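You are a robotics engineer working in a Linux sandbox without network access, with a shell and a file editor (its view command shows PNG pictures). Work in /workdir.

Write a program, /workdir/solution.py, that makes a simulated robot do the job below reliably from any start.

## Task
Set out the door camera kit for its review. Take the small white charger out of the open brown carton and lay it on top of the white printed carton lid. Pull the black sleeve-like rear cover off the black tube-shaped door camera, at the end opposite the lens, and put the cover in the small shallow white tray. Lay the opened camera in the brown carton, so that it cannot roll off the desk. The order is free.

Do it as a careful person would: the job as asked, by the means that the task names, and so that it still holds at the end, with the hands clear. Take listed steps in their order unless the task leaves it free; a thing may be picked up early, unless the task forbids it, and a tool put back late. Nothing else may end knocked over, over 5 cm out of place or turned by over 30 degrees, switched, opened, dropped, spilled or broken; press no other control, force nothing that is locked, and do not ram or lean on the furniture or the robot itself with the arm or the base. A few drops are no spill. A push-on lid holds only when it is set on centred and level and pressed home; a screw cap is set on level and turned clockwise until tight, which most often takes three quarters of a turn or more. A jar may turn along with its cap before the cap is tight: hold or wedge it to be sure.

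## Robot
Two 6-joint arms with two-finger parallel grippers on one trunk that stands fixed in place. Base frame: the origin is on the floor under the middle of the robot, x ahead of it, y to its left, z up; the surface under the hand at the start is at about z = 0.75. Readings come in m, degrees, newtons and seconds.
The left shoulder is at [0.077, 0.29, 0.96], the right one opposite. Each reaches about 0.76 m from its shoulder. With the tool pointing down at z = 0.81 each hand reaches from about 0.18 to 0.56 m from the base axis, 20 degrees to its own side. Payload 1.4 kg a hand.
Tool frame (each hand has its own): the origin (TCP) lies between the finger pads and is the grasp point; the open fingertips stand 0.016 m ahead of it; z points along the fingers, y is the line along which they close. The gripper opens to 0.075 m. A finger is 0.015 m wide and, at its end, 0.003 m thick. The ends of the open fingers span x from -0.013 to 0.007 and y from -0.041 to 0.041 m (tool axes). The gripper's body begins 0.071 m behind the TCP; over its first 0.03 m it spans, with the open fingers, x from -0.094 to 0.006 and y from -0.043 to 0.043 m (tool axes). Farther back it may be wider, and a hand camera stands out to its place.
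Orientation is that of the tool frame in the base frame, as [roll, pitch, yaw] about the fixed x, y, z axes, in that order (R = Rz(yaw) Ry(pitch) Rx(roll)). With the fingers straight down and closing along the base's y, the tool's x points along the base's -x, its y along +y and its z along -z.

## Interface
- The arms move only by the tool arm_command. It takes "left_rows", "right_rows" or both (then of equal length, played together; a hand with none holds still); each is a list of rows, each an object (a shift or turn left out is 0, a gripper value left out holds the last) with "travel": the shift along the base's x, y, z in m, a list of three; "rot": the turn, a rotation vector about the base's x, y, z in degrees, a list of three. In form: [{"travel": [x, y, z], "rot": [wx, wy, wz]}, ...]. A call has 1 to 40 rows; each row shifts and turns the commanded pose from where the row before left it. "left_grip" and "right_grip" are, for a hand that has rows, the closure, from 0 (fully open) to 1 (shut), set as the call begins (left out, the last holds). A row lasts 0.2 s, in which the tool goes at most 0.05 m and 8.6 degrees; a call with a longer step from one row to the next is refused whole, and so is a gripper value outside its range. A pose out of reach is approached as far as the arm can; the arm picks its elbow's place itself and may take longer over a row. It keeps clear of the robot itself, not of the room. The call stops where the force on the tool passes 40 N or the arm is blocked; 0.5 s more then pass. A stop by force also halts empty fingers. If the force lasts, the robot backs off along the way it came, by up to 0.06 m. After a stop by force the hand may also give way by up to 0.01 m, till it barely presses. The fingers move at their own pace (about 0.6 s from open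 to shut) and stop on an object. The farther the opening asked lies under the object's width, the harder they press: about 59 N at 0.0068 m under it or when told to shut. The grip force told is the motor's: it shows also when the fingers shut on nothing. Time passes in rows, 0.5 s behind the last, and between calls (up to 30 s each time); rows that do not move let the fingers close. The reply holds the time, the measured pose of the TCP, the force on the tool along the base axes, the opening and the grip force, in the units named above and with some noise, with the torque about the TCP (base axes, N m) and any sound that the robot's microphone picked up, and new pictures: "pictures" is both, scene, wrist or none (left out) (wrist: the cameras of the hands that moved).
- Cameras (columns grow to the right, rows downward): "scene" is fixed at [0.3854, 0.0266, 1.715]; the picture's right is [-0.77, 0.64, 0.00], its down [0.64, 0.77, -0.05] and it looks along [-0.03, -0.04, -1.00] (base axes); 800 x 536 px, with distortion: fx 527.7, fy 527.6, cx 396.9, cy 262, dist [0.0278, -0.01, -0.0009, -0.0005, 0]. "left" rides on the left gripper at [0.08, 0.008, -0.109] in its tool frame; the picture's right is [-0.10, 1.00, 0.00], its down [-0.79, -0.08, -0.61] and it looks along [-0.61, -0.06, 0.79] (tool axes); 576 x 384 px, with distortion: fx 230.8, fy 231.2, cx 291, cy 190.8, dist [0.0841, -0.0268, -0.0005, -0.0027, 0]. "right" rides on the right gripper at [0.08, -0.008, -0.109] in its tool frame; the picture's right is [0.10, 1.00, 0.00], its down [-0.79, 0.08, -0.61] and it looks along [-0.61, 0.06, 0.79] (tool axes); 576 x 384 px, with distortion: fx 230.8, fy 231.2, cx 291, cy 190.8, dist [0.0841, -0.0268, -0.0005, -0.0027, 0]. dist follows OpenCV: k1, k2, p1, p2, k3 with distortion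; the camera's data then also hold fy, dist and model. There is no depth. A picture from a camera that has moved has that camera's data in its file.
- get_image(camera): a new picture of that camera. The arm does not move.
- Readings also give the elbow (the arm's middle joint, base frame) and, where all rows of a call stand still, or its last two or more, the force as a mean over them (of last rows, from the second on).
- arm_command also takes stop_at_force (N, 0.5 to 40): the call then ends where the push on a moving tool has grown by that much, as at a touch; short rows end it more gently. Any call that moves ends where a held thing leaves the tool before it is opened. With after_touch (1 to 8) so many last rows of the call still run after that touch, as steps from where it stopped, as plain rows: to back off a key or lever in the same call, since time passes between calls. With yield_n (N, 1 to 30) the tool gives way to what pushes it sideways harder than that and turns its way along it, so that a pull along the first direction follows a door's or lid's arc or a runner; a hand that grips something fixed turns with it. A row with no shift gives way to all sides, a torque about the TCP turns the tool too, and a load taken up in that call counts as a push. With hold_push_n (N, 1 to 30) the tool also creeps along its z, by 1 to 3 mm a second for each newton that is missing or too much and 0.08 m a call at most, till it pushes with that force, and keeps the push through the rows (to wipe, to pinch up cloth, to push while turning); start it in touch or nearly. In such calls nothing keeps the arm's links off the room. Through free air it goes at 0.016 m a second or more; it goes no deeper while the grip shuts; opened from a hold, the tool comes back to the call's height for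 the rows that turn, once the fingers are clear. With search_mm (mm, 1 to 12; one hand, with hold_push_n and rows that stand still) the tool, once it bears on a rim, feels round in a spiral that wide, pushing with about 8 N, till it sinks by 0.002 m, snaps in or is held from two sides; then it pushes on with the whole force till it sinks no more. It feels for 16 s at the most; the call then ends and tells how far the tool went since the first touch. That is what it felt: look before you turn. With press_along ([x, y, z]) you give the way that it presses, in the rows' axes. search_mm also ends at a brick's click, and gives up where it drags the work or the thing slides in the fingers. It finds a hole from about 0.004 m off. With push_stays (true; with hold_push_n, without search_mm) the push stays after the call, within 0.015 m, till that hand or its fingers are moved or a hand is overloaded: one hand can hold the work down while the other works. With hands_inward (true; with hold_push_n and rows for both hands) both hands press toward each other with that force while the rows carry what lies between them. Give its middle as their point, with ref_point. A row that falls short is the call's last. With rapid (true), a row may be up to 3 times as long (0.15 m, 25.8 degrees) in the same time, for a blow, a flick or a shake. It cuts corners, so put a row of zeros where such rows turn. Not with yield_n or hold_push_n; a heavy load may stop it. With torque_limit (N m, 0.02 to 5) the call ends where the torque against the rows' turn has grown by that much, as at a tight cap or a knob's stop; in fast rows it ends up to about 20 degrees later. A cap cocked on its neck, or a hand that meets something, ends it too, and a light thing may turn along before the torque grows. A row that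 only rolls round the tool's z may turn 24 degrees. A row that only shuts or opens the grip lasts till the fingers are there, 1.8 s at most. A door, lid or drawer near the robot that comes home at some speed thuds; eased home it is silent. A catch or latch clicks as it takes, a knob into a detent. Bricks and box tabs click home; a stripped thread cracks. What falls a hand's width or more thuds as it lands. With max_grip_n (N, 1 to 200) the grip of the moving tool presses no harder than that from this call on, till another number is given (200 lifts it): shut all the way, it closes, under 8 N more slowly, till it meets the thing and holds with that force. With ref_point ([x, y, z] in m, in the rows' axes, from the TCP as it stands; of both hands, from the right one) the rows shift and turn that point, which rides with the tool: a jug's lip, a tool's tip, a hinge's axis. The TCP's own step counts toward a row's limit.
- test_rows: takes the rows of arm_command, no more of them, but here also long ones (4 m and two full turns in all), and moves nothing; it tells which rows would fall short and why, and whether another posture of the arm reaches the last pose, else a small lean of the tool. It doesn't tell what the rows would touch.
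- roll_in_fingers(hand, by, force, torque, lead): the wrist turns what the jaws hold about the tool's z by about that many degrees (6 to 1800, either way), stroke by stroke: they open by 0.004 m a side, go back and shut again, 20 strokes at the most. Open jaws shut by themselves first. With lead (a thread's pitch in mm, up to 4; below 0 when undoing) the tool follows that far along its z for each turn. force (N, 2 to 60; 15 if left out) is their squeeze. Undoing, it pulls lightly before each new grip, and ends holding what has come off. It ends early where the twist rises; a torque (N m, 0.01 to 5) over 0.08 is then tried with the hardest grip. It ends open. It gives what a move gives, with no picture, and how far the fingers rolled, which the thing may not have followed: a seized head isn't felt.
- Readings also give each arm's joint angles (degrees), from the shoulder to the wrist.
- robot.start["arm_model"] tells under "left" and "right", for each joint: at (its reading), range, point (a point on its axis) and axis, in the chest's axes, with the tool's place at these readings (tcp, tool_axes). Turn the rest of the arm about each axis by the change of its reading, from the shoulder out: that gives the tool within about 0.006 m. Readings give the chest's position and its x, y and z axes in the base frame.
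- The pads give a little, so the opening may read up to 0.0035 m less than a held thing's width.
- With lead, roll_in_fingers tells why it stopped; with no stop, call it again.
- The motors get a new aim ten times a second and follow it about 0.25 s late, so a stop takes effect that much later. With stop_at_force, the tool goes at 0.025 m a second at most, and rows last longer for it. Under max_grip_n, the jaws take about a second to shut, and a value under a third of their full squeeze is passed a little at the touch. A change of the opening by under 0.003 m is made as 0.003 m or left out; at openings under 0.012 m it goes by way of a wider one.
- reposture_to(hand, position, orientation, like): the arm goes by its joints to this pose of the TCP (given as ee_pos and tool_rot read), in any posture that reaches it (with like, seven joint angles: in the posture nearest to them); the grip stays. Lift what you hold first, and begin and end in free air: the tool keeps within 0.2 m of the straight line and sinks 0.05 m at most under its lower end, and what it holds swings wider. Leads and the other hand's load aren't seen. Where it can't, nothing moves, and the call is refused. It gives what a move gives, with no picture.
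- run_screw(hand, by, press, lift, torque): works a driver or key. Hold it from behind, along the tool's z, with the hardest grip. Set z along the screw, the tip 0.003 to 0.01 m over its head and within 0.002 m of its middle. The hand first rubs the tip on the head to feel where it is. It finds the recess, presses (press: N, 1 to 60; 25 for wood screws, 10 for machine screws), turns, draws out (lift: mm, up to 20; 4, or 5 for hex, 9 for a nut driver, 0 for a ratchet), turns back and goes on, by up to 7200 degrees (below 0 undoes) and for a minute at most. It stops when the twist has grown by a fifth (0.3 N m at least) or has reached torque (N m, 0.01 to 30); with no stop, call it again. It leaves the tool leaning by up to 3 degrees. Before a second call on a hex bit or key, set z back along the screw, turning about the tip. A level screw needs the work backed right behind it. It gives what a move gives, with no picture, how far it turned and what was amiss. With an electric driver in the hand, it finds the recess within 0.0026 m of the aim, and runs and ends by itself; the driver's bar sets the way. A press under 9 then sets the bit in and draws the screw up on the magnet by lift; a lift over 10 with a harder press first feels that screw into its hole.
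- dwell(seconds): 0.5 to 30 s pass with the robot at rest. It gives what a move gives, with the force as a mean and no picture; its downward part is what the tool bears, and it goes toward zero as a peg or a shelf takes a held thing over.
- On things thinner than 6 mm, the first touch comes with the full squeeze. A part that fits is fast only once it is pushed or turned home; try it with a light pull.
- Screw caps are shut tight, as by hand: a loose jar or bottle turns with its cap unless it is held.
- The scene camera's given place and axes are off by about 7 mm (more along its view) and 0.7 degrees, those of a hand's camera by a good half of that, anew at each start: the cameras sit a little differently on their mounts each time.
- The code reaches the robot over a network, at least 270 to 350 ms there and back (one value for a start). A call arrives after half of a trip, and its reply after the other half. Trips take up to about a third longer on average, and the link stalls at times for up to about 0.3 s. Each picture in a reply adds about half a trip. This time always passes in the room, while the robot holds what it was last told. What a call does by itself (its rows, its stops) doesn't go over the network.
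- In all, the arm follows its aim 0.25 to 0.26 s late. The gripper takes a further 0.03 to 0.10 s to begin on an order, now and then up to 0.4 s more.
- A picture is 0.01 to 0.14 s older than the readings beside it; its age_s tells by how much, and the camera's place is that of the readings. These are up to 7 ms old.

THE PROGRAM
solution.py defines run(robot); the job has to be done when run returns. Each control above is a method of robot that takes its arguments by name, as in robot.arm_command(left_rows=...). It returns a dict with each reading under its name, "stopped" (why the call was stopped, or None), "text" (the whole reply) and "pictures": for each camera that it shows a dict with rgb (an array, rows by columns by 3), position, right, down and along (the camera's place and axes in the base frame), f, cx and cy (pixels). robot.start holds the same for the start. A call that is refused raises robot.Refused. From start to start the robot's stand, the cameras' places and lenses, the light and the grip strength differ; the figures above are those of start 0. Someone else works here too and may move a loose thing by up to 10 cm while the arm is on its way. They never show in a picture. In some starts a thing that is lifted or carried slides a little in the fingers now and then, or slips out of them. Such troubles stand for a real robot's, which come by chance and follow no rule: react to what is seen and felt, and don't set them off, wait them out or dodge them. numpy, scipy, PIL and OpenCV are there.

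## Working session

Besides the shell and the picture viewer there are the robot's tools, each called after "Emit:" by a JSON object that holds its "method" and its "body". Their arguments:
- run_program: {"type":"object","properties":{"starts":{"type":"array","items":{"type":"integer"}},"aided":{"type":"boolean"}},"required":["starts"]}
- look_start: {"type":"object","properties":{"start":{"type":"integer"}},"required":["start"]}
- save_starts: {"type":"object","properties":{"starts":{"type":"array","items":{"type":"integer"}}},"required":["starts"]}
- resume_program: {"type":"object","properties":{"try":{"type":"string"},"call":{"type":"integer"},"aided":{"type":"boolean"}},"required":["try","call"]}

Start 0 reads:
clock: 0.0
left_ee_pos: [0.3034, 0.1357, 0.9918]
left_tool_rot: [-179.5, -0.2, 179.8]
left_wrist_force: [-0.3, 0.0, -0.5]
left_wrist_torque: [0.01, -0.01, -0.01]
left_opening: 0.0751
left_gripper_force: 0.0
left_joint angles: [29.6, 12.9, 0.0, 87.5, 79.5, 89.5, 29.4]
left_elbow: [0.1291, 0.2609, 1.2171]
right_ee_pos: [0.2952, -0.1533, 1.0127]
right_tool_rot: [179.5, 0.0, -179.8]
right_wrist_force: [0.2, 0.3, 0.8]
right_wrist_torque: [-0.02, 0.05, -0.02]
right_opening: 0.0751
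right_gripper_force: 0.0
right_joint angles: [27.5, 9.7, 0.0, 86.6, 83.5, 89.6, 27.3]
right_elbow: [0.1169, -0.27, 1.2201]
chest position: [0.0, -0.0002, 0.96]
chest axes: [[1.0, 0.0, 0.0], [0.0, 1.0, 0.0], [0.0, 0.0, 1.0]]
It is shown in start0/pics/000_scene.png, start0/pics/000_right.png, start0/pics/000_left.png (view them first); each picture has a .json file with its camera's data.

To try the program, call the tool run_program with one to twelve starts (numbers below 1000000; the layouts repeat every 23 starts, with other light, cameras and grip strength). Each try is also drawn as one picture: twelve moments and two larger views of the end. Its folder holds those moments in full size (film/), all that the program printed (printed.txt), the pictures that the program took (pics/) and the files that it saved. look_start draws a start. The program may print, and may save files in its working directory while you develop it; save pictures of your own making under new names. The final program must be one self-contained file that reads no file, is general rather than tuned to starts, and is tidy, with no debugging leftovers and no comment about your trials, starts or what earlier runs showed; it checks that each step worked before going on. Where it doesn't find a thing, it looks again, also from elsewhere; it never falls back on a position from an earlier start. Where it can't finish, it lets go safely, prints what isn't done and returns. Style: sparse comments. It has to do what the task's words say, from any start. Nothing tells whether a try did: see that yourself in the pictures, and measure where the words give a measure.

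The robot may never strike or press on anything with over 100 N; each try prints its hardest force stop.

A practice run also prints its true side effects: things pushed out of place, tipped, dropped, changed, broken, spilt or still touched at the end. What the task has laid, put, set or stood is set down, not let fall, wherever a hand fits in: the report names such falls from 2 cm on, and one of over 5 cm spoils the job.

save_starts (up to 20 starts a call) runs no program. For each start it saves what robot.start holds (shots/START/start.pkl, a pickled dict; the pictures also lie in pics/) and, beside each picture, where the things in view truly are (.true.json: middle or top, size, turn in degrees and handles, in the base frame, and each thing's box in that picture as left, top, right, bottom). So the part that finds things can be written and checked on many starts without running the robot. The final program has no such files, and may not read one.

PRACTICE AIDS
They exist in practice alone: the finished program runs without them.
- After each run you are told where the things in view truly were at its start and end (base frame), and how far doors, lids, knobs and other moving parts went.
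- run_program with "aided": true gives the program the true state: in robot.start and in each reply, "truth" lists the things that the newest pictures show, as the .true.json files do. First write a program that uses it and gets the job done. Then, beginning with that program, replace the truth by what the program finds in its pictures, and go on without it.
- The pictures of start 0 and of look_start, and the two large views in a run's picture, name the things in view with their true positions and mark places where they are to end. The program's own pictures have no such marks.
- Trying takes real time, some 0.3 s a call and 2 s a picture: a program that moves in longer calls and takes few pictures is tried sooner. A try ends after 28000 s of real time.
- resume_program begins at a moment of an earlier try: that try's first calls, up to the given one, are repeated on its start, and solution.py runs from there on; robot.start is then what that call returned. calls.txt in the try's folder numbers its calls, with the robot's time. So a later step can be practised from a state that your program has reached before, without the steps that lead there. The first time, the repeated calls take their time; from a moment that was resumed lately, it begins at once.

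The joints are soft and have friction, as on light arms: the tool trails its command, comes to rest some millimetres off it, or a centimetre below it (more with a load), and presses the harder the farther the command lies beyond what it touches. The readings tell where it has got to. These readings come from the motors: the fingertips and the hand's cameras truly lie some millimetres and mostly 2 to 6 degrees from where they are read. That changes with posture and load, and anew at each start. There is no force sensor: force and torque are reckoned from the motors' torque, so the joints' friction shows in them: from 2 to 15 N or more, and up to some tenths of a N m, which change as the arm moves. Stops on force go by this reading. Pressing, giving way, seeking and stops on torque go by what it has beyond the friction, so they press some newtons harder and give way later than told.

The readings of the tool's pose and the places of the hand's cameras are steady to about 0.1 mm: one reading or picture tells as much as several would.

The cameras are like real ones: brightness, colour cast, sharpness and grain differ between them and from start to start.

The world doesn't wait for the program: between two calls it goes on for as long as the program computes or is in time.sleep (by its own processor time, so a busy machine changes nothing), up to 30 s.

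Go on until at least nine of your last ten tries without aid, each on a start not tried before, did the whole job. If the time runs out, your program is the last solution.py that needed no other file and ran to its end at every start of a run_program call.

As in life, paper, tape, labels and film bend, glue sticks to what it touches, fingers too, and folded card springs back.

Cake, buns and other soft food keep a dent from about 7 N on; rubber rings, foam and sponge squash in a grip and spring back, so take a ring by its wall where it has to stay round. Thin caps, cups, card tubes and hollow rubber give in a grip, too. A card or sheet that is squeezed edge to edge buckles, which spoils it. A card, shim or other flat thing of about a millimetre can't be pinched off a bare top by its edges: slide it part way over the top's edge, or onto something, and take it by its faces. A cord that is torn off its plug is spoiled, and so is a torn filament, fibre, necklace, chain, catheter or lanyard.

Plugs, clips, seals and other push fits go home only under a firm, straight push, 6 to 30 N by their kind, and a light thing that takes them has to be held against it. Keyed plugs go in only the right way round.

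```bash
cd /workdir; ls -laR . | head -50; cat start0/pics/*.json; nproc; free -g; python3 -V; pip list 2>/dev/null
```

```text
.:
total 16
drwxr-xr-x  4 agent agent 4096 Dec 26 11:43 .
drwxr-xr-x 22 root  root  4096 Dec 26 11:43 ..
drwxr-xr-x  2 agent agent 4096 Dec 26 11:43 pics
drwxr-xr-x  3 agent agent 4096 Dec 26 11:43 start0

./pics:
total 8
drwxr-xr-x 2 agent agent 4096 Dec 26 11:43 .
drwxr-xr-x 4 agent agent 4096 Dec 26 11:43 ..

./start0:
total 12
drwxr-xr-x 3 agent agent 4096 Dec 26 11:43 .
drwxr-xr-x 4 agent agent 4096 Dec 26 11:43 ..
drwxr-xr-x 2 agent agent 4096 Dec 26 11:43 pics

./start0/pics:
total 1124
drwxr-xr-x 2 agent agent   4096 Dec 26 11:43 .
drwxr-xr-x 3 agent agent   4096 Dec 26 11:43 ..
-rw-r--r-- 1 agent agent    279 Jan  1  1970 000_left.json
-rw-r--r-- 1 agent agent 272597 Jan  1  1970 000_left.png
-rw-r--r-- 1 agent agent    277 Jan  1  1970 000_right.json
-rw-r--r-- 1 agent agent 302741 Jan  1  1970 000_right.png
-rw-r--r-- 1 agent agent    275 Jan  1  1970 000_scene.json
-rw-r--r-- 1 agent agent 551289 Jan  1  1970 000_scene.png
{"position": [0.2246, 0.1447, 1.101], "right": [0.1007, 0.9949, -0.0089], "down": [0.7894, -0.0744, 0.6093], "along": [0.6055, -0.0684, -0.7928], "f": 230.8, "cx": 291.0, "cy": 190.8, "fy": 231.2, "dist": [0.0841, -0.0268, -0.0005, -0.0027, 0], "model": "radial", "age_s": 0.042}{"position": [0.2155, -0.162, 1.1214], "right": [-0.1001, 0.9949, 0.0087], "down": [0.7879, 0.0739, 0.6115], "along": [0.6077, 0.068, -0.7912], "f": 230.8, "cx": 291.0, "cy": 190.8, "fy": 231.2, "dist": [0.0841, -0.0268, -0.0005, -0.0027, 0], "model": "radial", "age_s": 0.041}{"position": [0.3854, 0.0266, 1.715], "right": [-0.7691, 0.6392, 0.0], "down": [0.6385, 0.7682, -0.0472], "along": [-0.0302, -0.0363, -0.9989], "f": 527.7, "cx": 396.9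, "cy": 262.0, "fy": 527.6, "dist": [0.0278, -0.01, -0.0009, -0.0005, 0], "model": "radial", "age_s": 0.026}2
               total        used        free      shared  buff/cache   available
Mem:               3           0           3           0           0           3
Swap:              0           0           0
Python 3.13.15
```

View /workdir/start0/pics/000_scene.png

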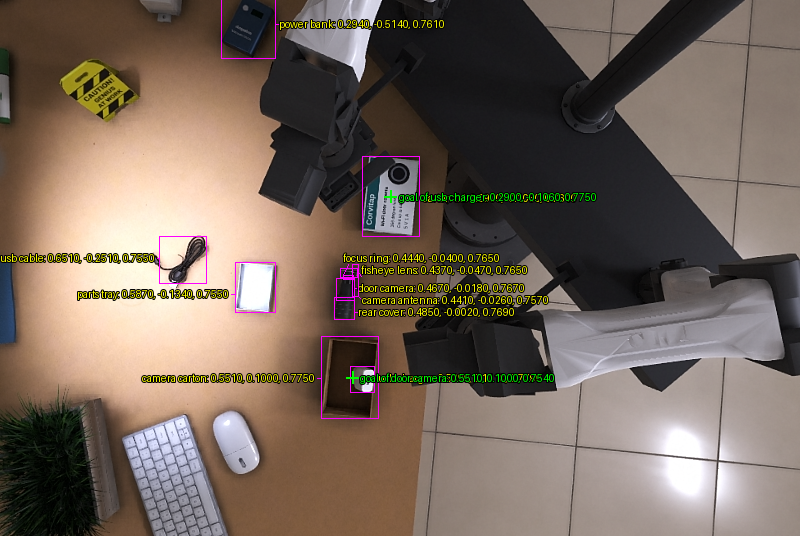

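View /workdir/start0/pics/000_right.png

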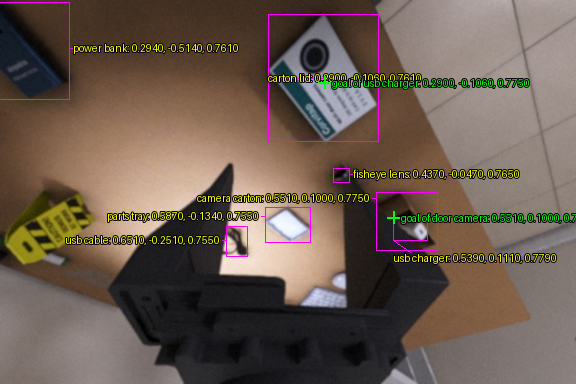

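View /workdir/start0/pics/000_left.png

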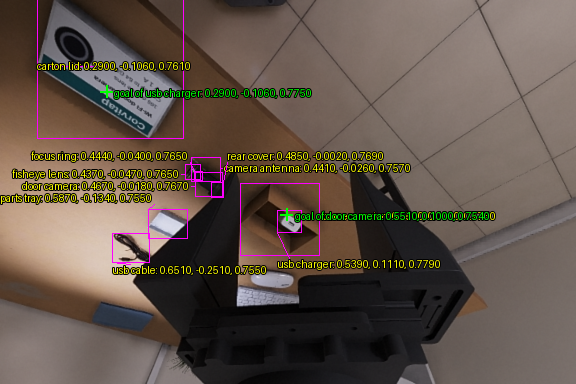

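Emit:
{"method": "save_starts", "body": {"starts": [0,1,2,3,4,5,6,7,8,9,10,11,12,13,14,15,16,17,18,19]}}

```text
shots/0: start.pkl, pics/000_scene.true.json, pics/000_right.true.json, pics/000_left.true.json
shots/1: start.pkl, pics/000_scene.true.json, pics/000_right.true.json, pics/000_left.true.json
shots/2: start.pkl, pics/000_scene.true.json, pics/000_right.true.json, pics/000_left.true.json
shots/3: start.pkl, pics/000_scene.true.json, pics/000_right.true.json, pics/000_left.true.json
shots/4: start.pkl, pics/000_scene.true.json, pics/000_right.true.json, pics/000_left.true.json
shots/5: start.pkl, pics/000_scene.true.json, pics/000_right.true.json, pics/000_left.true.json
shots/6: start.pkl, pics/000_scene.true.json, pics/000_right.true.json, pics/000_left.true.json
shots/7: start.pkl, pics/000_scene.true.json, pics/000_right.true.json, pics/000_left.true.json
shots/8: start.pkl, pics/000_scene.true.json, pics/000_right.true.json, pics/000_left.true.json
shots/9: start.pkl, pics/000_scene.true.json, pics/000_right.true.json, pics/000_left.true.json
shots/10: start.pkl, pics/000_scene.true.json, pics/000_right.true.json, pics/000_left.true.json
shots/11: start.pkl, pics/000_scene.true.json, pics/000_right.true.json, pics/000_left.true.json
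shots/12: start.pkl, pics/000_scene.true.json, pics/000_right.true.json, pics/000_left.true.json
shots/13: start.pkl, pics/000_scene.true.json, pics/000_right.true.json, pics/000_left.true.json
shots/14: start.pkl, pics/000_scene.true.json, pics/000_right.true.json, pics/000_left.true.json
shots/15: start.pkl, pics/000_scene.true.json, pics/000_right.true.json, pics/000_left.true.json
shots/16: start.pkl, pics/000_scene.true.json, pics/000_right.true.json, pics/000_left.true.json
shots/17: start.pkl, pics/000_scene.true.json, pics/000_right.true.json, pics/000_left.true.json
shots/18: start.pkl, pics/000_scene.true.json, pics/000_right.true.json, pics/000_left.true.json
shots/19: start.pkl, pics/000_scene.true.json, pics/000_right.true.json, pics/000_left.true.json
```

```bash
cd /workdir; python3 -c "
import numpy, scipy, cv2, PIL; print(numpy.__version__, scipy.__version__, cv2.__version__, PIL.__version__)"; python3 -c "import matplotlib" ; python3 -c "import torch"; python3 -c "import sklearn"; which gcc g++; ls shots shots/0 shots/0/pics; cat shots/0/pics/*scene.true.json
```

```text
2.3.5 1.16.1 4.12.0 12.3.0
shots:
0
1
10
11
12
13
14
15
16
17
18
19
2
3
4
5
6
7
8
9

shots/0:
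pics
start.pkl

shots/0/pics:
000_left.json
000_left.png
000_left.true.json
000_right.json
000_right.png
000_right.true.json
000_scene.json
000_scene.png
000_scene.true.json
{"time_s": 0.0, "things": [{"name": "usb charger", "centre": [0.539, 0.111, 0.779], "size": [0.038, 0.022, 0.064], "yaw": -135.0, "tilt": 31, "foot_top_z": [0.746, 0.812], "box": [350, 366, 374, 392]}, {"name": "carton lid", "centre": [0.29, -0.106, 0.761], "size": [0.136, 0.091, 0.022], "yaw": -135.0, "tilt": 0, "foot_top_z": [0.75, 0.772], "box": [362, 156, 419, 236]}, {"name": "door camera", "centre": [0.467, -0.018, 0.767], "size": [0.035, 0.035, 0.059], "yaw": 131.0, "tilt": 87, "foot_top_z": [0.742, 0.793], "box": [336, 278, 354, 300]}, {"name": "camera carton", "centre": [0.551, 0.1, 0.775], "size": [0.13, 0.085, 0.05], "yaw": -135.0, "tilt": 0, "foot_top_z": [0.75, 0.8], "box": [321, 336, 378, 418]}, {"name": "fisheye lens", "centre": [0.437, -0.047, 0.765], "size": [0.03, 0.03, 0.015], "yaw": -19.0, "tilt": 93, "foot_top_z": [0.748, 0.782], "box": [340, 268, 357, 277]}, {"name": "focus ring", "centre": [0.444, -0.04, 0.765], "handles": [[0.444, -0.04, 0.765]], "moves": "turns", "axis": [-0.72, -0.69, -0.06], "pivot": [0.444, -0.04, 0.765], "now": 60.0, "shut_open": [0.0, 120.0], "box": [343, 275, 353, 279]}, {"name": "camera antenna", "centre": [0.441, -0.026, 0.757], "handles": [[0.446, -0.022, 0.758]], "moves": "turns", "axis": [0.42, -0.37, -0.83], "pivot": [0.462, -0.007, 0.759], "now": 0.9, "shut_open": [0.0, 90.0], "box": [352, 264, 358, 296]}, {"name": "rear cover", "centre": [0.485, -0.002, 0.769], "size": [0.031, 0.031, 0.036], "yaw": 131.0, "tilt": 87, "foot_top_z": [0.746, 0.791], "box": [334, 297, 354, 319]}, {"name": "parts tray", "centre": [0.587, -0.134, 0.755], "size": [0.085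, 0.06, 0.01], "yaw": -135.0, "tilt": 0, "foot_top_z": [0.75, 0.76], "box": [235, 262, 275, 312]}, {"name": "power bank", "centre": [0.294, -0.514, 0.761], "size": [0.062, 0.022, 0.094], "yaw": -65.0, "tilt": 90, "foot_top_z": [0.75, 0.772], "box": [221, -5, 275, 58]}, {"name": "usb cable", "centre": [0.651, -0.251, 0.755], "corners": [[0.697, -0.274, 0.753], [0.694, -0.232, 0.759], [0.611, -0.248, 0.758], [0.608, -0.273, 0.752]], "top_z": 0.76, "box": [159, 236, 206, 283]}]}Traceback (most recent call last):
  File "<string>", line 1, in <module>
    import matplotlib
ModuleNotFoundError: No module named 'matplotlib'
Traceback (most recent call last):
  File "<string>", line 1, in <module>
    import torch
ModuleNotFoundError: No module named 'torch'
Traceback (most recent call last):
  File "<string>", line 1, in <module>
    import sklearn
ModuleNotFoundError: No module named 'sklearn'
which: no gcc in (/usr/local/sbin:/usr/local/bin:/usr/sbin:/usr/bin:/sbin:/bin)
which: no g++ in (/usr/local/sbin:/usr/local/bin:/usr/sbin:/usr/bin:/sbin:/bin)
```

Emit:
{"method": "save_starts", "body": {"starts": [20,21,22,23,24,25,26,27,28,29,30,31,32,33,34,35,36,37,38,39]}}

```text
shots/20: start.pkl, pics/000_scene.true.json, pics/000_right.true.json, pics/000_left.true.json
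shots/21: start.pkl, pics/000_scene.true.json, pics/000_right.true.json, pics/000_left.true.json
shots/22: start.pkl, pics/000_scene.true.json, pics/000_right.true.json, pics/000_left.true.json
shots/23: start.pkl, pics/000_scene.true.json, pics/000_right.true.json, pics/000_left.true.json
shots/24: start.pkl, pics/000_scene.true.json, pics/000_right.true.json, pics/000_left.true.json
shots/25: start.pkl, pics/000_scene.true.json, pics/000_right.true.json, pics/000_left.true.json
shots/26: start.pkl, pics/000_scene.true.json, pics/000_right.true.json, pics/000_left.true.json
shots/27: start.pkl, pics/000_scene.true.json, pics/000_right.true.json, pics/000_left.true.json
shots/28: start.pkl, pics/000_scene.true.json, pics/000_right.true.json, pics/000_left.true.json
shots/29: start.pkl, pics/000_scene.true.json, pics/000_right.true.json, pics/000_left.true.json
shots/30: start.pkl, pics/000_scene.true.json, pics/000_right.true.json, pics/000_left.true.json
shots/31: start.pkl, pics/000_scene.true.json, pics/000_right.true.json, pics/000_left.true.json
shots/32: start.pkl, pics/000_scene.true.json, pics/000_right.true.json, pics/000_left.true.json
shots/33: start.pkl, pics/000_scene.true.json, pics/000_right.true.json, pics/000_left.true.json
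shots/34: start.pkl, pics/000_scene.true.json, pics/000_right.true.json, pics/000_left.true.json
shots/35: start.pkl, pics/000_scene.true.json, pics/000_right.true.json, pics/000_left.true.json
shots/36: start.pkl, pics/000_scene.true.json, pics/000_right.true.json, pics/000_left.true.json
shots/37: start.pkl, pics/000_scene.true.json, pics/000_right.true.json, pics/000_left.true.json
shots/38: start.pkl, pics/000_scene.true.json, pics/000_right.true.json, pics/000_left.true.json
shots/39: start.pkl, pics/000_scene.true.json, pics/000_right.true.json, pics/000_left.true.json
```

```bash
cd /workdir; mkdir -p dev v; cat > dev/tab.py <<'E'
import json,pickle,sys,numpy as np
for s in range(0,26):
    t=json.load(open(f'shots/{s}/pics/000_scene.true.json'))['things']
    d={x['name']:x for x in t}
    st=pickle.load(open(f'shots/{s}/start.pkl','rb'))
    print('---',s, st['left_ee_pos'],st['right_ee_pos'],st['chest position'], st['pictures']['scene']['position'])
    for n in ['usb charger','camera carton','carton lid','door camera','rear cover','fisheye lens','parts tray']:
        x=d.get(n)
        print('  ',n, None if x is None else (x['centre'],x['size'],x['yaw'],x['tilt'],x['foot_top_z']))
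    print('   other',[n for n in d if n not in ['usb charger','camera carton','carton lid','door camera','rear cover','fisheye lens','parts tray']])
st=pickle.load(open(f'shots/0/start.pkl','rb'))
for k,v in st.items():
    if k=='pictures':
        for c,p in v.items(): print(c,{a:(b if a!='rgb' else b.shape) for a,b in p.items()})
    else: print(k,v)
E
python3 dev/tab.py
```

```text
--- 0 [0.3034, 0.1357, 0.9918] [0.2952, -0.1533, 1.0127] [0.0, -0.0002, 0.96] [0.3854 0.0266 1.715 ]
   usb charger ([0.539, 0.111, 0.779], [0.038, 0.022, 0.064], -135.0, 31, [0.746, 0.812])
   camera carton ([0.551, 0.1, 0.775], [0.13, 0.085, 0.05], -135.0, 0, [0.75, 0.8])
   carton lid ([0.29, -0.106, 0.761], [0.136, 0.091, 0.022], -135.0, 0, [0.75, 0.772])
   door camera ([0.467, -0.018, 0.767], [0.035, 0.035, 0.059], 131.0, 87, [0.742, 0.793])
   rear cover ([0.485, -0.002, 0.769], [0.031, 0.031, 0.036], 131.0, 87, [0.746, 0.791])
   fisheye lens ([0.437, -0.047, 0.765], [0.03, 0.03, 0.015], -19.0, 93, [0.748, 0.782])
   parts tray ([0.587, -0.134, 0.755], [0.085, 0.06, 0.01], -135.0, 0, [0.75, 0.76])
   other ['focus ring', 'camera antenna', 'power bank', 'usb cable']
--- 1 [0.3292, 0.2181, 0.9915] [0.2632, -0.0742, 1.018] [0.0001, -0.0001, 0.9599] [0.6452 0.1529 1.6622]
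   usb charger ([0.539, 0.182, 0.779], [0.038, 0.022, 0.064], -135.0, 31, [0.746, 0.812])
   camera carton ([0.551, 0.171, 0.775], [0.13, 0.085, 0.05], -135.0, 0, [0.75, 0.8])
   carton lid ([0.29, -0.035, 0.761], [0.136, 0.091, 0.022], -135.0, 0, [0.75, 0.772])
   door camera ([0.467, 0.052, 0.767], [0.035, 0.035, 0.059], 131.0, 87, [0.742, 0.793])
   rear cover ([0.485, 0.069, 0.769], [0.031, 0.031, 0.036], 131.0, 87, [0.746, 0.791])
   fisheye lens ([0.437, 0.023, 0.765], [0.03, 0.03, 0.015], -19.0, 93, [0.748, 0.782])
   parts tray ([0.587, -0.064, 0.755], [0.085, 0.06, 0.01], -135.0, 0, [0.75, 0.76])
   other ['camera antenna', 'focus ring', 'power bank']
--- 2 [0.3551, 0.2228, 0.9915] [0.2674, -0.0556, 0.9914] [-0.0, 0.0001, 0.9599] [0.5458 0.1241 1.7061]
   usb charger ([0.575, 0.217, 0.779], [0.038, 0.022, 0.064], -135.0, 31, [0.746, 0.812])
   camera carton ([0.586, 0.206, 0.775], [0.13, 0.085, 0.05], -135.0, 0, [0.75, 0.8])
   carton lid ([0.325, 0.0, 0.761], [0.136, 0.091, 0.022], -135.0, 0, [0.75, 0.772])
   door camera ([0.503, 0.088, 0.767], [0.035, 0.035, 0.059], 131.0, 87, [0.742, 0.793])
   rear cover ([0.521, 0.105, 0.769], [0.031, 0.031, 0.036], 131.0, 87, [0.746, 0.791])
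   fisheye lens ([0.472, 0.059, 0.765], [0.03, 0.03, 0.015], -19.0, 93, [0.748, 0.782])
   parts tray ([0.622, -0.028, 0.755], [0.085, 0.06, 0.01], -135.0, 0, [0.75, 0.76])
   other ['camera antenna', 'focus ring', 'power bank', 'power bank button']
--- 3 [0.2965, 0.1533, 0.9918] [0.3139, -0.1305, 1.0176] [0.0, -0.0, 0.9601] [ 0.2994 -0.0976  1.7109]
   usb charger ([0.539, 0.111, 0.779], [0.038, 0.022, 0.064], -135.0, 31, [0.746, 0.812])
   camera carton ([0.551, 0.1, 0.775], [0.13, 0.085, 0.05], -135.0, 0, [0.75, 0.8])
   carton lid ([0.29, -0.106, 0.761], [0.136, 0.091, 0.022], -135.0, 0, [0.75, 0.772])
   door camera ([0.467, -0.018, 0.767], [0.035, 0.035, 0.059], 131.0, 87, [0.742, 0.793])
   rear cover ([0.485, -0.002, 0.769], [0.031, 0.031, 0.036], 131.0, 87, [0.746, 0.791])
   fisheye lens ([0.437, -0.047, 0.765], [0.03, 0.03, 0.015], -19.0, 93, [0.748, 0.782])
   parts tray ([0.587, -0.134, 0.755], [0.085, 0.06, 0.01], -135.0, 0, [0.75, 0.76])
   other ['focus ring', 'camera antenna', 'usb cable', 'twist tie', 'power bank']
--- 4 [0.2419, 0.4856, 0.9904] [0.2669, -0.0681, 0.995] [0.0001, 0.0, 0.9601] [0.1552 0.3318 1.7053]
   usb charger ([0.539, 0.182, 0.779], [0.038, 0.022, 0.064], -135.0, 31, [0.746, 0.812])
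   camera carton ([0.551, 0.171, 0.775], [0.13, 0.085, 0.05], -135.0, 0, [0.75, 0.8])
   carton lid ([0.29, -0.035, 0.761], [0.136, 0.091, 0.022], -135.0, 0, [0.75, 0.772])
   door camera ([0.467, 0.052, 0.767], [0.035, 0.035, 0.059], 131.0, 87, [0.742, 0.793])
   rear cover ([0.485, 0.069, 0.769], [0.031, 0.031, 0.036], 131.0, 87, [0.746, 0.791])
   fisheye lens ([0.437, 0.023, 0.765], [0.03, 0.03, 0.015], -19.0, 93, [0.748, 0.782])
   parts tray ([0.587, -0.064, 0.755], [0.085, 0.06, 0.01], -135.0, 0, [0.75, 0.76])
   other ['focus ring', 'camera antenna', 'power bank']
--- 5 [0.3166, 0.235, 0.9915] [0.2686, -0.0466, 0.9912] [0.0, -0.0, 0.9599] [0.6629 0.2152 1.6521]
   usb charger ([0.575, 0.217, 0.779], [0.038, 0.022, 0.064], -135.0, 31, [0.746, 0.812])
   camera carton ([0.586, 0.206, 0.775], [0.13, 0.085, 0.05], -135.0, 0, [0.75, 0.8])
   carton lid ([0.325, 0.0, 0.761], [0.136, 0.091, 0.022], -135.0, 0, [0.75, 0.772])
   door camera ([0.503, 0.088, 0.767], [0.035, 0.035, 0.059], 131.0, 87, [0.742, 0.793])
   rear cover ([0.52, 0.105, 0.769], [0.031, 0.031, 0.036], 131.0, 87, [0.746, 0.791])
   fisheye lens ([0.472, 0.059, 0.765], [0.03, 0.03, 0.015], -19.0, 93, [0.748, 0.782])
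   parts tray ([0.622, -0.028, 0.755], [0.085, 0.06, 0.01], -135.0, 0, [0.75, 0.76])
   other ['camera antenna', 'power bank']
--- 6 [0.3252, 0.2223, 0.9916] [0.2591, -0.0831, 0.9918] [-0.0001, -0.0, 0.9601] [0.41   0.2054 1.693 ]
   usb charger ([0.539, 0.182, 0.779], [0.038, 0.022, 0.064], -135.0, 31, [0.746, 0.812])
   camera carton ([0.551, 0.171, 0.775], [0.13, 0.085, 0.05], -135.0, 0, [0.75, 0.8])
   carton lid ([0.29, -0.035, 0.761], [0.136, 0.091, 0.022], -135.0, 0, [0.75, 0.772])
   door camera ([0.467, 0.052, 0.767], [0.035, 0.035, 0.059], 131.0, 87, [0.742, 0.793])
   rear cover ([0.485, 0.069, 0.769], [0.031, 0.031, 0.036], 131.0, 87, [0.746, 0.791])
   fisheye lens ([0.437, 0.023, 0.765], [0.03, 0.03, 0.015], -19.0, 93, [0.748, 0.782])
   parts tray ([0.587, -0.064, 0.755], [0.085, 0.06, 0.01], -135.0, 0, [0.75, 0.76])
   other ['focus ring', 'camera antenna', 'power bank', 'power bank button']
--- 7 [0.3348, 0.2148, 0.9923] [0.2676, -0.048, 0.9918] [0.0001, 0.0002, 0.9599] [0.6275 0.059  1.69  ]
   usb charger ([0.575, 0.217, 0.779], [0.038, 0.022, 0.064], -135.0, 31, [0.746, 0.812])
   camera carton ([0.586, 0.206, 0.775], [0.13, 0.085, 0.05], -135.0, 0, [0.75, 0.8])
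   carton lid ([0.325, 0.0, 0.761], [0.136, 0.091, 0.022], -135.0, 0, [0.75, 0.772])
   door camera ([0.503, 0.088, 0.767], [0.035, 0.035, 0.059], 131.0, 87, [0.742, 0.793])
   rear cover ([0.52, 0.105, 0.769], [0.031, 0.031, 0.036], 131.0, 87, [0.746, 0.791])
   fisheye lens ([0.472, 0.059, 0.765], [0.03, 0.03, 0.015], -19.0, 93, [0.748, 0.782])
   parts tray ([0.622, -0.028, 0.755], [0.085, 0.06, 0.01], -135.0, 0, [0.75, 0.76])
   other ['camera antenna', 'focus ring', 'power bank', 'power bank button']
--- 8 [0.2846, 0.1716, 1.0234] [0.2619, -0.0786, 0.9913] [-0.0001, 0.0003, 0.96] [ 0.5582 -0.1395  1.6874]
   usb charger ([0.539, 0.182, 0.779], [0.038, 0.022, 0.064], -135.0, 31, [0.746, 0.812])
   camera carton ([0.551, 0.171, 0.775], [0.13, 0.085, 0.05], -135.0, 0, [0.75, 0.8])
   carton lid ([0.29, -0.035, 0.761], [0.136, 0.091, 0.022], -135.0, 0, [0.75, 0.772])
   door camera ([0.467, 0.052, 0.767], [0.035, 0.035, 0.059], 131.0, 87, [0.742, 0.793])
   rear cover ([0.485, 0.069, 0.769], [0.031, 0.031, 0.036], 131.0, 87, [0.746, 0.791])
   fisheye lens ([0.437, 0.023, 0.765], [0.03, 0.03, 0.015], -19.0, 93, [0.748, 0.782])
   parts tray ([0.587, -0.064, 0.755], [0.085, 0.06, 0.01], -135.0, 0, [0.75, 0.76])
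   other ['focus ring', 'camera antenna', 'power bank', 'power bank button']
--- 9 [0.3331, 0.2136, 0.9912] [0.2666, -0.0559, 1.0181] [0.0001, -0.0, 0.96] [0.4856 0.1401 1.7087]
   usb charger ([0.575, 0.217, 0.779], [0.038, 0.022, 0.064], -135.0, 31, [0.746, 0.812])
   camera carton ([0.586, 0.206, 0.775], [0.13, 0.085, 0.05], -135.0, 0, [0.75, 0.8])
   carton lid ([0.325, 0.0, 0.761], [0.136, 0.091, 0.022], -135.0, 0, [0.75, 0.772])
   door camera ([0.503, 0.088, 0.767], [0.035, 0.035, 0.059], 131.0, 87, [0.742, 0.793])
   rear cover ([0.521, 0.105, 0.769], [0.031, 0.031, 0.036], 131.0, 87, [0.746, 0.791])
   fisheye lens ([0.472, 0.059, 0.765], [0.03, 0.03, 0.015], -19.0, 93, [0.748, 0.782])
   parts tray ([0.622, -0.028, 0.755], [0.085, 0.06, 0.01], -135.0, 0, [0.75, 0.76])
   other ['camera antenna', 'focus ring']
--- 10 [0.2411, 0.4873, 0.9918] [0.3104, -0.1155, 0.9911] [0.0, 0.0001, 0.9599] [0.1852 0.1822 1.7454]
   usb charger ([0.539, 0.182, 0.779], [0.038, 0.022, 0.064], -135.0, 31, [0.746, 0.812])
   camera carton ([0.551, 0.171, 0.775], [0.13, 0.085, 0.05], -135.0, 0, [0.75, 0.8])
   carton lid ([0.29, -0.035, 0.761], [0.136, 0.091, 0.022], -135.0, 0, [0.75, 0.772])
   door camera ([0.467, 0.052, 0.767], [0.035, 0.035, 0.059], 131.0, 87, [0.742, 0.793])
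   rear cover ([0.485, 0.069, 0.769], [0.031, 0.031, 0.036], 131.0, 87, [0.746, 0.791])
   fisheye lens ([0.437, 0.023, 0.765], [0.03, 0.03, 0.015], -19.0, 93, [0.748, 0.782])
   parts tray ([0.587, -0.064, 0.755], [0.085, 0.06, 0.01], -135.0, 0, [0.75, 0.76])
   other ['focus ring', 'camera antenna', 'power bank', 'usb cable', 'big usb plug']
--- 11 [0.3332, 0.2129, 0.9919] [0.2692, -0.0415, 0.9915] [0.0001, 0.0001, 0.96] [0.6675 0.073  1.6791]
   usb charger ([0.575, 0.217, 0.779], [0.038, 0.022, 0.064], -135.0, 31, [0.746, 0.812])
   camera carton ([0.586, 0.206, 0.775], [0.13, 0.085, 0.05], -135.0, 0, [0.75, 0.8])
   carton lid ([0.325, 0.0, 0.761], [0.136, 0.091, 0.022], -135.0, 0, [0.75, 0.772])
   door camera ([0.503, 0.088, 0.767], [0.035, 0.035, 0.059], 131.0, 87, [0.742, 0.793])
   rear cover ([0.52, 0.105, 0.769], [0.031, 0.031, 0.036], 131.0, 87, [0.746, 0.791])
   fisheye lens ([0.472, 0.059, 0.765], [0.03, 0.03, 0.015], -19.0, 93, [0.748, 0.782])
   parts tray ([0.622, -0.028, 0.755], [0.085, 0.06, 0.01], -135.0, 0, [0.75, 0.76])
   other ['camera antenna', 'focus ring', 'power bank', 'power bank button']
--- 12 [0.2404, 0.4862, 0.9895] [0.2562, -0.097, 1.0264] [-0.0001, 0.0001, 0.96] [0.1461 0.0687 1.7352]
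   usb charger ([0.539, 0.182, 0.779], [0.038, 0.022, 0.064], -135.0, 31, [0.746, 0.812])
   camera carton ([0.551, 0.171, 0.775], [0.13, 0.085, 0.05], -135.0, 0, [0.75, 0.8])
   carton lid ([0.29, -0.035, 0.761], [0.136, 0.091, 0.022], -135.0, 0, [0.75, 0.772])
   door camera ([0.467, 0.052, 0.767], [0.035, 0.035, 0.059], 131.0, 87, [0.742, 0.793])
   rear cover ([0.485, 0.069, 0.769], [0.031, 0.031, 0.036], 131.0, 87, [0.746, 0.791])
   fisheye lens ([0.437, 0.023, 0.765], [0.03, 0.03, 0.015], -19.0, 93, [0.748, 0.782])
   parts tray ([0.587, -0.064, 0.755], [0.085, 0.06, 0.01], -135.0, 0, [0.75, 0.76])
   other ['focus ring', 'camera antenna', 'power bank', 'power bank button']
--- 13 [0.2294, 0.4964, 0.9904] [0.2663, -0.0465, 0.9911] [-0.0001, 0.0002, 0.9599] [0.2423 0.1868 1.7307]
   usb charger ([0.575, 0.217, 0.779], [0.038, 0.022, 0.064], -135.0, 31, [0.746, 0.812])
   camera carton ([0.586, 0.206, 0.775], [0.13, 0.085, 0.05], -135.0, 0, [0.75, 0.8])
   carton lid ([0.325, 0.0, 0.761], [0.136, 0.091, 0.022], -135.0, 0, [0.75, 0.772])
   door camera ([0.503, 0.088, 0.767], [0.035, 0.035, 0.059], 131.0, 87, [0.742, 0.793])
   rear cover ([0.52, 0.105, 0.769], [0.031, 0.031, 0.036], 131.0, 87, [0.746, 0.791])
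   fisheye lens ([0.472, 0.059, 0.765], [0.03, 0.03, 0.015], -19.0, 93, [0.748, 0.782])
   parts tray ([0.622, -0.028, 0.755], [0.085, 0.06, 0.01], -135.0, 0, [0.75, 0.76])
   other ['focus ring', 'camera antenna', 'power bank']
--- 14 [0.3475, 0.2369, 0.9909] [0.2661, -0.0621, 0.9913] [-0.0001, -0.0001, 0.9599] [0.6727 0.0856 1.6627]
   usb charger ([0.539, 0.182, 0.779], [0.038, 0.022, 0.064], -135.0, 31, [0.746, 0.812])
   camera carton ([0.551, 0.171, 0.775], [0.13, 0.085, 0.05], -135.0, 0, [0.75, 0.8])
   carton lid ([0.29, -0.035, 0.761], [0.136, 0.091, 0.022], -135.0, 0, [0.75, 0.772])
   door camera ([0.467, 0.052, 0.767], [0.035, 0.035, 0.059], 131.0, 87, [0.742, 0.793])
   rear cover ([0.485, 0.069, 0.769], [0.031, 0.031, 0.036], 131.0, 87, [0.746, 0.791])
   fisheye lens ([0.437, 0.023, 0.765], [0.03, 0.03, 0.015], -19.0, 93, [0.748, 0.782])
   parts tray ([0.587, -0.064, 0.755], [0.085, 0.06, 0.01], -135.0, 0, [0.75, 0.76])
   other ['focus ring', 'camera antenna', 'power bank']
--- 15 [0.2298, 0.4965, 1.0162] [0.2629, -0.0825, 1.0238] [0.0001, -0.0, 0.9599] [0.2787 0.1877 1.7393]
   usb charger ([0.575, 0.217, 0.779], [0.038, 0.022, 0.064], -135.0, 31, [0.746, 0.812])
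   camera carton ([0.586, 0.206, 0.775], [0.13, 0.085, 0.05], -135.0, 0, [0.75, 0.8])
   carton lid ([0.325, 0.0, 0.761], [0.136, 0.091, 0.022], -135.0, 0, [0.75, 0.772])
   door camera ([0.503, 0.088, 0.767], [0.035, 0.035, 0.059], 131.0, 87, [0.742, 0.793])
   rear cover ([0.521, 0.105, 0.769], [0.031, 0.031, 0.036], 131.0, 87, [0.746, 0.791])
   fisheye lens ([0.472, 0.059, 0.765], [0.03, 0.03, 0.015], -19.0, 93, [0.748, 0.782])
   parts tray None
   other ['focus ring', 'camera antenna', 'power bank', 'power bank button']
--- 16 [0.2411, 0.4875, 0.9904] [0.2663, -0.0635, 0.9912] [0.0001, -0.0001, 0.9602] [0.1369 0.1151 1.7413]
   usb charger ([0.539, 0.182, 0.779], [0.038, 0.022, 0.064], -135.0, 31, [0.746, 0.812])
   camera carton ([0.551, 0.171, 0.775], [0.13, 0.085, 0.05], -135.0, 0, [0.75, 0.8])
   carton lid ([0.29, -0.035, 0.761], [0.136, 0.091, 0.022], -135.0, 0, [0.75, 0.772])
   door camera ([0.467, 0.052, 0.767], [0.035, 0.035, 0.059], 131.0, 87, [0.742, 0.793])
   rear cover ([0.485, 0.069, 0.769], [0.031, 0.031, 0.036], 131.0, 87, [0.746, 0.791])
   fisheye lens ([0.437, 0.023, 0.765], [0.03, 0.03, 0.015], -19.0, 93, [0.748, 0.782])
   parts tray ([0.587, -0.064, 0.755], [0.085, 0.06, 0.01], -135.0, 0, [0.75, 0.76])
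   other ['focus ring', 'camera antenna', 'power bank']
--- 17 [0.3206, 0.228, 0.9912] [0.2697, -0.0391, 0.9908] [-0.0, -0.0001, 0.9601] [0.4832 0.0211 1.7108]
   usb charger ([0.575, 0.217, 0.779], [0.038, 0.022, 0.064], -135.0, 31, [0.746, 0.812])
   camera carton ([0.586, 0.206, 0.775], [0.13, 0.085, 0.05], -135.0, 0, [0.75, 0.8])
   carton lid ([0.325, 0.0, 0.761], [0.136, 0.091, 0.022], -135.0, 0, [0.75, 0.772])
   door camera ([0.503, 0.088, 0.767], [0.035, 0.035, 0.059], 131.0, 87, [0.742, 0.793])
   rear cover ([0.52, 0.105, 0.769], [0.031, 0.031, 0.036], 131.0, 87, [0.746, 0.791])
   fisheye lens ([0.472, 0.059, 0.765], [0.03, 0.03, 0.015], -19.0, 93, [0.748, 0.782])
   parts tray ([0.622, -0.028, 0.755], [0.085, 0.06, 0.01], -135.0, 0, [0.75, 0.76])
   other ['camera antenna', 'focus ring', 'power bank']
--- 18 [0.2414, 0.4873, 1.0197] [0.3146, -0.1087, 0.9914] [0.0001, -0.0001, 0.9601] [0.4423 0.1739 1.7457]
   usb charger ([0.539, 0.182, 0.779], [0.038, 0.022, 0.064], -135.0, 31, [0.746, 0.812])
   camera carton ([0.551, 0.171, 0.775], [0.13, 0.085, 0.05], -135.0, 0, [0.75, 0.8])
   carton lid ([0.29, -0.035, 0.761], [0.136, 0.091, 0.022], -135.0, 0, [0.75, 0.772])
   door camera ([0.467, 0.052, 0.767], [0.035, 0.035, 0.059], 131.0, 87, [0.742, 0.793])
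   rear cover ([0.485, 0.069, 0.769], [0.031, 0.031, 0.036], 131.0, 87, [0.746, 0.791])
   fisheye lens ([0.437, 0.023, 0.765], [0.03, 0.03, 0.015], -19.0, 93, [0.748, 0.782])
   parts tray ([0.587, -0.064, 0.755], [0.085, 0.06, 0.01], -135.0, 0, [0.75, 0.76])
   other ['camera antenna', 'power bank', 'usb cable', 'twist tie', 'big usb plug']
--- 19 [0.3221, 0.2273, 1.0154] [0.2612, -0.0795, 0.991] [0.0001, -0.0002, 0.9599] [ 0.7309 -0.0344  1.6452]
   usb charger ([0.575, 0.217, 0.779], [0.038, 0.022, 0.064], -135.0, 31, [0.746, 0.812])
   camera carton ([0.586, 0.206, 0.775], [0.13, 0.085, 0.05], -135.0, 0, [0.75, 0.8])
   carton lid ([0.325, 0.0, 0.761], [0.136, 0.091, 0.022], -135.0, 0, [0.75, 0.772])
   door camera ([0.503, 0.088, 0.767], [0.035, 0.035, 0.059], 131.0, 87, [0.742, 0.793])
   rear cover ([0.521, 0.105, 0.769], [0.031, 0.031, 0.036], 131.0, 87, [0.746, 0.791])
   fisheye lens ([0.472, 0.059, 0.765], [0.03, 0.03, 0.015], -19.0, 93, [0.748, 0.782])
   parts tray ([0.622, -0.028, 0.755], [0.085, 0.06, 0.01], -135.0, 0, [0.75, 0.76])
   other ['camera antenna', 'focus ring', 'power bank', 'power bank button']
--- 20 [0.2296, 0.496, 0.9897] [0.2593, -0.0842, 0.9907] [-0.0, -0.0, 0.9602] [0.555  0.3031 1.6885]
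   usb charger ([0.575, 0.217, 0.779], [0.038, 0.022, 0.064], -135.0, 31, [0.746, 0.812])
   camera carton ([0.586, 0.206, 0.775], [0.13, 0.085, 0.05], -135.0, 0, [0.75, 0.8])
   carton lid ([0.325, 0.0, 0.761], [0.136, 0.091, 0.022], -135.0, 0, [0.75, 0.772])
   door camera ([0.503, 0.088, 0.767], [0.035, 0.035, 0.059], 131.0, 87, [0.742, 0.793])
   rear cover ([0.521, 0.105, 0.769], [0.031, 0.031, 0.036], 131.0, 87, [0.746, 0.791])
   fisheye lens ([0.472, 0.059, 0.765], [0.03, 0.03, 0.015], -19.0, 93, [0.748, 0.782])
   parts tray ([0.622, -0.028, 0.755], [0.085, 0.06, 0.01], -135.0, 0, [0.75, 0.76])
   other ['focus ring', 'camera antenna', 'power bank', 'power bank button']
--- 21 [0.3178, 0.238, 0.9912] [0.2665, -0.0528, 0.9915] [0.0001, 0.0, 0.9601] [0.4843 0.0622 1.7082]
   usb charger ([0.575, 0.217, 0.779], [0.038, 0.022, 0.064], -135.0, 31, [0.746, 0.812])
   camera carton ([0.586, 0.206, 0.775], [0.13, 0.085, 0.05], -135.0, 0, [0.75, 0.8])
   carton lid ([0.325, 0.0, 0.761], [0.136, 0.091, 0.022], -135.0, 0, [0.75, 0.772])
   door camera ([0.503, 0.088, 0.767], [0.035, 0.035, 0.059], 131.0, 87, [0.742, 0.793])
   rear cover ([0.52, 0.105, 0.769], [0.031, 0.031, 0.036], 131.0, 87, [0.746, 0.791])
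   fisheye lens ([0.472, 0.059, 0.765], [0.03, 0.03, 0.015], -19.0, 93, [0.748, 0.782])
   parts tray ([0.622, -0.028, 0.755], [0.085, 0.06, 0.01], -135.0, 0, [0.75, 0.76])
   other ['camera antenna', 'focus ring', 'power bank', 'power bank button']
--- 22 [0.2296, 0.4958, 0.9893] [0.2596, -0.0855, 0.9911] [0.0001, 0.0002, 0.96] [0.5484 0.1732 1.7009]
   usb charger ([0.575, 0.217, 0.779], [0.038, 0.022, 0.064], -135.0, 31, [0.746, 0.812])
   camera carton ([0.586, 0.206, 0.775], [0.13, 0.085, 0.05], -135.0, 0, [0.75, 0.8])
   carton lid ([0.325, 0.0, 0.761], [0.136, 0.091, 0.022], -135.0, 0, [0.75, 0.772])
   door camera ([0.503, 0.088, 0.767], [0.035, 0.035, 0.059], 131.0, 87, [0.742, 0.793])
   rear cover ([0.52, 0.105, 0.769], [0.031, 0.031, 0.036], 131.0, 87, [0.746, 0.791])
   fisheye lens ([0.472, 0.059, 0.765], [0.03, 0.03, 0.015], -19.0, 93, [0.748, 0.782])
   parts tray ([0.622, -0.028, 0.755], [0.085, 0.06, 0.01], -135.0, 0, [0.75, 0.76])
   other ['focus ring', 'camera antenna', 'power bank', 'power bank button']
--- 23 [0.2656, 0.4606, 0.9899] [0.3067, -0.1405, 0.9947] [-0.0, -0.0001, 0.96] [0.2321 0.3188 1.7357]
   usb charger ([0.539, 0.111, 0.779], [0.038, 0.022, 0.064], -135.0, 31, [0.746, 0.812])
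   camera carton ([0.551, 0.1, 0.775], [0.13, 0.085, 0.05], -135.0, 0, [0.75, 0.8])
   carton lid ([0.29, -0.106, 0.761], [0.136, 0.091, 0.022], -135.0, 0, [0.75, 0.772])
   door camera ([0.467, -0.018, 0.767], [0.035, 0.035, 0.059], 131.0, 87, [0.742, 0.793])
   rear cover ([0.485, -0.001, 0.769], [0.031, 0.031, 0.036], 131.0, 87, [0.746, 0.791])
   fisheye lens ([0.437, -0.047, 0.765], [0.03, 0.03, 0.015], -19.0, 93, [0.748, 0.782])
   parts tray ([0.587, -0.134, 0.755], [0.085, 0.06, 0.01], -135.0, 0, [0.75, 0.76])
   other ['focus ring', 'camera antenna', 'usb cable', 'power bank', 'twist tie']
--- 24 [0.277, 0.1857, 1.0336] [0.2677, -0.0494, 0.9918] [-0.0001, -0.0001, 0.9601] [0.1372 0.033  2.0394]
   usb charger ([0.539, 0.182, 0.779], [0.038, 0.022, 0.064], -135.0, 31, [0.746, 0.812])
   camera carton ([0.551, 0.171, 0.775], [0.13, 0.085, 0.05], -135.0, 0, [0.75, 0.8])
   carton lid ([0.29, -0.035, 0.761], [0.136, 0.091, 0.022], -135.0, 0, [0.75, 0.772])
   door camera ([0.467, 0.052, 0.767], [0.035, 0.035, 0.059], 131.0, 87, [0.742, 0.793])
   rear cover ([0.485, 0.069, 0.769], [0.031, 0.031, 0.036], 131.0, 87, [0.746, 0.791])
   fisheye lens ([0.437, 0.023, 0.765], [0.03, 0.03, 0.015], -19.0, 93, [0.748, 0.782])
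   parts tray ([0.587, -0.064, 0.755], [0.085, 0.06, 0.01], -135.0, 0, [0.75, 0.76])
   other ['camera antenna']
--- 25 [0.2299, 0.4959, 1.0202] [0.2607, -0.0822, 0.9913] [0.0001, 0.0, 0.96] [0.1633 0.1754 1.7255]
   usb charger ([0.575, 0.217, 0.779], [0.038, 0.022, 0.064], -135.0, 31, [0.746, 0.812])
   camera carton ([0.586, 0.206, 0.775], [0.13, 0.085, 0.05], -135.0, 0, [0.75, 0.8])
   carton lid ([0.325, 0.0, 0.761], [0.136, 0.091, 0.022], -135.0, 0, [0.75, 0.772])
   door camera ([0.503, 0.088, 0.767], [0.035, 0.035, 0.059], 131.0, 87, [0.742, 0.793])
   rear cover ([0.521, 0.105, 0.769], [0.031, 0.031, 0.036], 131.0, 87, [0.746, 0.791])
   fisheye lens ([0.472, 0.059, 0.765], [0.03, 0.03, 0.015], -19.0, 93, [0.748, 0.782])
   parts tray ([0.622, -0.028, 0.755], [0.085, 0.06, 0.01], -135.0, 0, [0.75, 0.76])
   other ['focus ring', 'camera antenna', 'power bank', 'power bank button']
stopped None
text clock: 0.0
left_ee_pos: [0.3034, 0.1357, 0.9918]
left_tool_rot: [-179.5, -0.2, 179.8]
left_wrist_force: [-0.3, 0.0, -0.5]
left_wrist_torque: [0.01, -0.01, -0.01]
left_opening: 0.0751
left_gripper_force: 0.0
left_joint angles: [29.6, 12.9, 0.0, 87.5, 79.5, 89.5, 29.4]
left_elbow: [0.1291, 0.2609, 1.2171]
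right_ee_pos: [0.2952, -0.1533, 1.0127]
right_tool_rot: [179.5, 0.0, -179.8]
right_wrist_force: [0.2, 0.3, 0.8]
right_wrist_torque: [-0.02, 0.05, -0.02]
right_opening: 0.0751
right_gripper_force: 0.0
right_joint angles: [27.5, 9.7, 0.0, 86.6, 83.5, 89.6, 27.3]
right_elbow: [0.1169, -0.27, 1.2201]
chest position: [0.0, -0.0002, 0.96]
chest axes: [[1.0, 0.0, 0.0], [0.0, 1.0, 0.0], [0.0, 0.0, 1.0]]
clock 0.0
left_ee_pos [0.3034, 0.1357, 0.9918]
left_tool_rot [-179.5, -0.2, 179.8]
left_wrist_force [-0.3, 0.0, -0.5]
left_wrist_torque [0.01, -0.01, -0.01]
left_opening 0.0751
left_gripper_force 0.0
left_joint angles [29.6, 12.9, 0.0, 87.5, 79.5, 89.5, 29.4]
left_elbow [0.1291, 0.2609, 1.2171]
right_ee_pos [0.2952, -0.1533, 1.0127]
right_tool_rot [179.5, 0.0, -179.8]
right_wrist_force [0.2, 0.3, 0.8]
right_wrist_torque [-0.02, 0.05, -0.02]
right_opening 0.0751
right_gripper_force 0.0
right_joint angles [27.5, 9.7, 0.0, 86.6, 83.5, 89.6, 27.3]
right_elbow [0.1169, -0.27, 1.2201]
chest position [0.0, -0.0002, 0.96]
chest axes [[1.0, 0.0, 0.0], [0.0, 1.0, 0.0], [0.0, 0.0, 1.0]]
scene {'position': array([0.3854, 0.0266, 1.715 ]), 'right': array([-0.7691,  0.6392,  0.    ]), 'down': array([ 0.6385,  0.7682, -0.0472]), 'along': array([-0.0302, -0.0363, -0.9989]), 'f': 527.7, 'cx': 396.9, 'cy': 262.0, 'fy': 527.6, 'dist': array([ 0.0278, -0.01  , -0.0009, -0.0005,  0.    ]), 'model': 'radial', 'age_s': 0.026, 'rgb': (536, 800, 3)}
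right {'position': array([ 0.2155, -0.162 ,  1.1214]), 'right': array([-0.1001,  0.9949,  0.0087]), 'down': array([0.7879, 0.0739, 0.6115]), 'along': array([ 0.6077,  0.068 , -0.7912]), 'f': 230.8, 'cx': 291.0, 'cy': 190.8, 'fy': 231.2, 'dist': array([ 0.0841, -0.0268, -0.0005, -0.0027,  0.    ]), 'model': 'radial', 'age_s': 0.041, 'rgb': (384, 576, 3)}
left {'position': array([0.2246, 0.1447, 1.101 ]), 'right': array([ 0.1007,  0.9949, -0.0089]), 'down': array([ 0.7894, -0.0744,  0.6093]), 'along': array([ 0.6055, -0.0684, -0.7928]), 'f': 230.8, 'cx': 291.0, 'cy': 190.8, 'fy': 231.2, 'dist': array([ 0.0841, -0.0268, -0.0005, -0.0027,  0.    ]), 'model': 'radial', 'age_s': 0.042, 'rgb': (384, 576, 3)}
arm_model {'left': {'at': [29.55, 12.91, 0.0, 87.52, 79.48, 89.49, 29.39], 'range': [[-148.0, 173.0], [-88.0, 118.0], [0.0, 0.0], [2.0, 175.0], [-88.0, 88.0], [2.0, 178.0], [-118.0, 118.0]], 'point': [[0.06, 0.3, -0.0409], [0.0774, 0.2901, 0.0], [0.0774, 0.2901, 0.0], [0.1287, 0.261, 0.2573], [0.3478, 0.1368, 0.272], [0.3822, 0.1173, 0.198], [0.3477, 0.1365, 0.1627]], 'axis': [[0.0, 0.0, -1.0], [0.4932, 0.8699, 0.0], [0.0, 0.0, 0.0], [0.4932, 0.8699, 0.0], [0.4932, 0.8699, 0.0], [0.8699, -0.4932, 0.0014], [0.0031, 0.0084, 1.0]], 'slides': [False, False, False, False, False, False, False], 'tcp': [0.3033, 0.1355, 0.0318], 'tool_axes': [[-1.0, 0.0029, 0.0031], [0.0029, 1.0, -0.0084], [-0.0031, -0.0084, -1.0]]}, 'right': {'at': [27.47, 9.71, 0.0, 86.57, 83.51, 89.55, 27.3], 'range': [[-148.0, 173.0], [-88.0, 118.0], [0.0, 0.0], [2.0, 175.0], [-88.0, 88.0], [2.0, 178.0], [-118.0, 118.0]], 'point': [[0.06, -0.3, -0.0409], [0.0777, -0.2908, 0.0], [0.0777, -0.2908, 0.0], [0.1173, -0.2702, 0.2602], [0.3392, -0.1548, 0.293], [0.3744, -0.1365, 0.2192], [0.3394, -0.1544, 0.1837]], 'axis':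 [[0.0, 0.0, 1.0], [-0.4613, 0.8872, 0.0], [0.0, 0.0, 0.0], [-0.4613, 0.8872, 0.0], [-0.4613, 0.8872, 0.0], [-0.8872, -0.4613, -0.0035], [-0.0005, 0.0085, -1.0]], 'slides': [False, False, False, False, False, False, False], 'tcp': [0.2953, -0.1534, 0.0527], 'tool_axes': [[-1.0, -0.003, 0.0004], [-0.003, 1.0, 0.0085], [-0.0005, 0.0085, -1.0]]}}
```

```bash
cd /workdir; cat > dev/mont.py <<'E'
import cv2,numpy as np,sys
def mont(ims,cols,scale=1):
    h=max(i.shape[0] for i in ims); w=max(i.shape[1] for i in ims)
    rows=(len(ims)+cols-1)//cols
    o=np.zeros((rows*h,cols*w,3),np.uint8)
    for k,i in enumerate(ims):
        o[k//cols*h:k//cols*h+i.shape[0],k%cols*w:k%cols*w+i.shape[1]]=i
    if scale!=1: o=cv2.resize(o,None,fx=scale,fy=scale,interpolation=cv2.INTER_AREA if scale<1 else cv2.INTER_CUBIC)
    return o
if __name__=='__main__':
    ims=[]
    for s in range(1,13):
        i=cv2.imread(f'shots/{s}/pics/000_scene.png'); cv2.putText(i,str(s),(10,40),0,1.3,(0,255,0),2); ims.append(i)
    cv2.imwrite('v/a.png',mont(ims,3,0.75))
    ims=[]
    for s in range(13,25):
        i=cv2.imread(f'shots/{s}/pics/000_scene.png'); cv2.putText(i,str(s),(10,40),0,1.3,(0,255,0),2); ims.append(i)
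    cv2.imwrite('v/b.png',mont(ims,3,0.75))
E
python3 dev/mont.py
```

```text
(no output)
```

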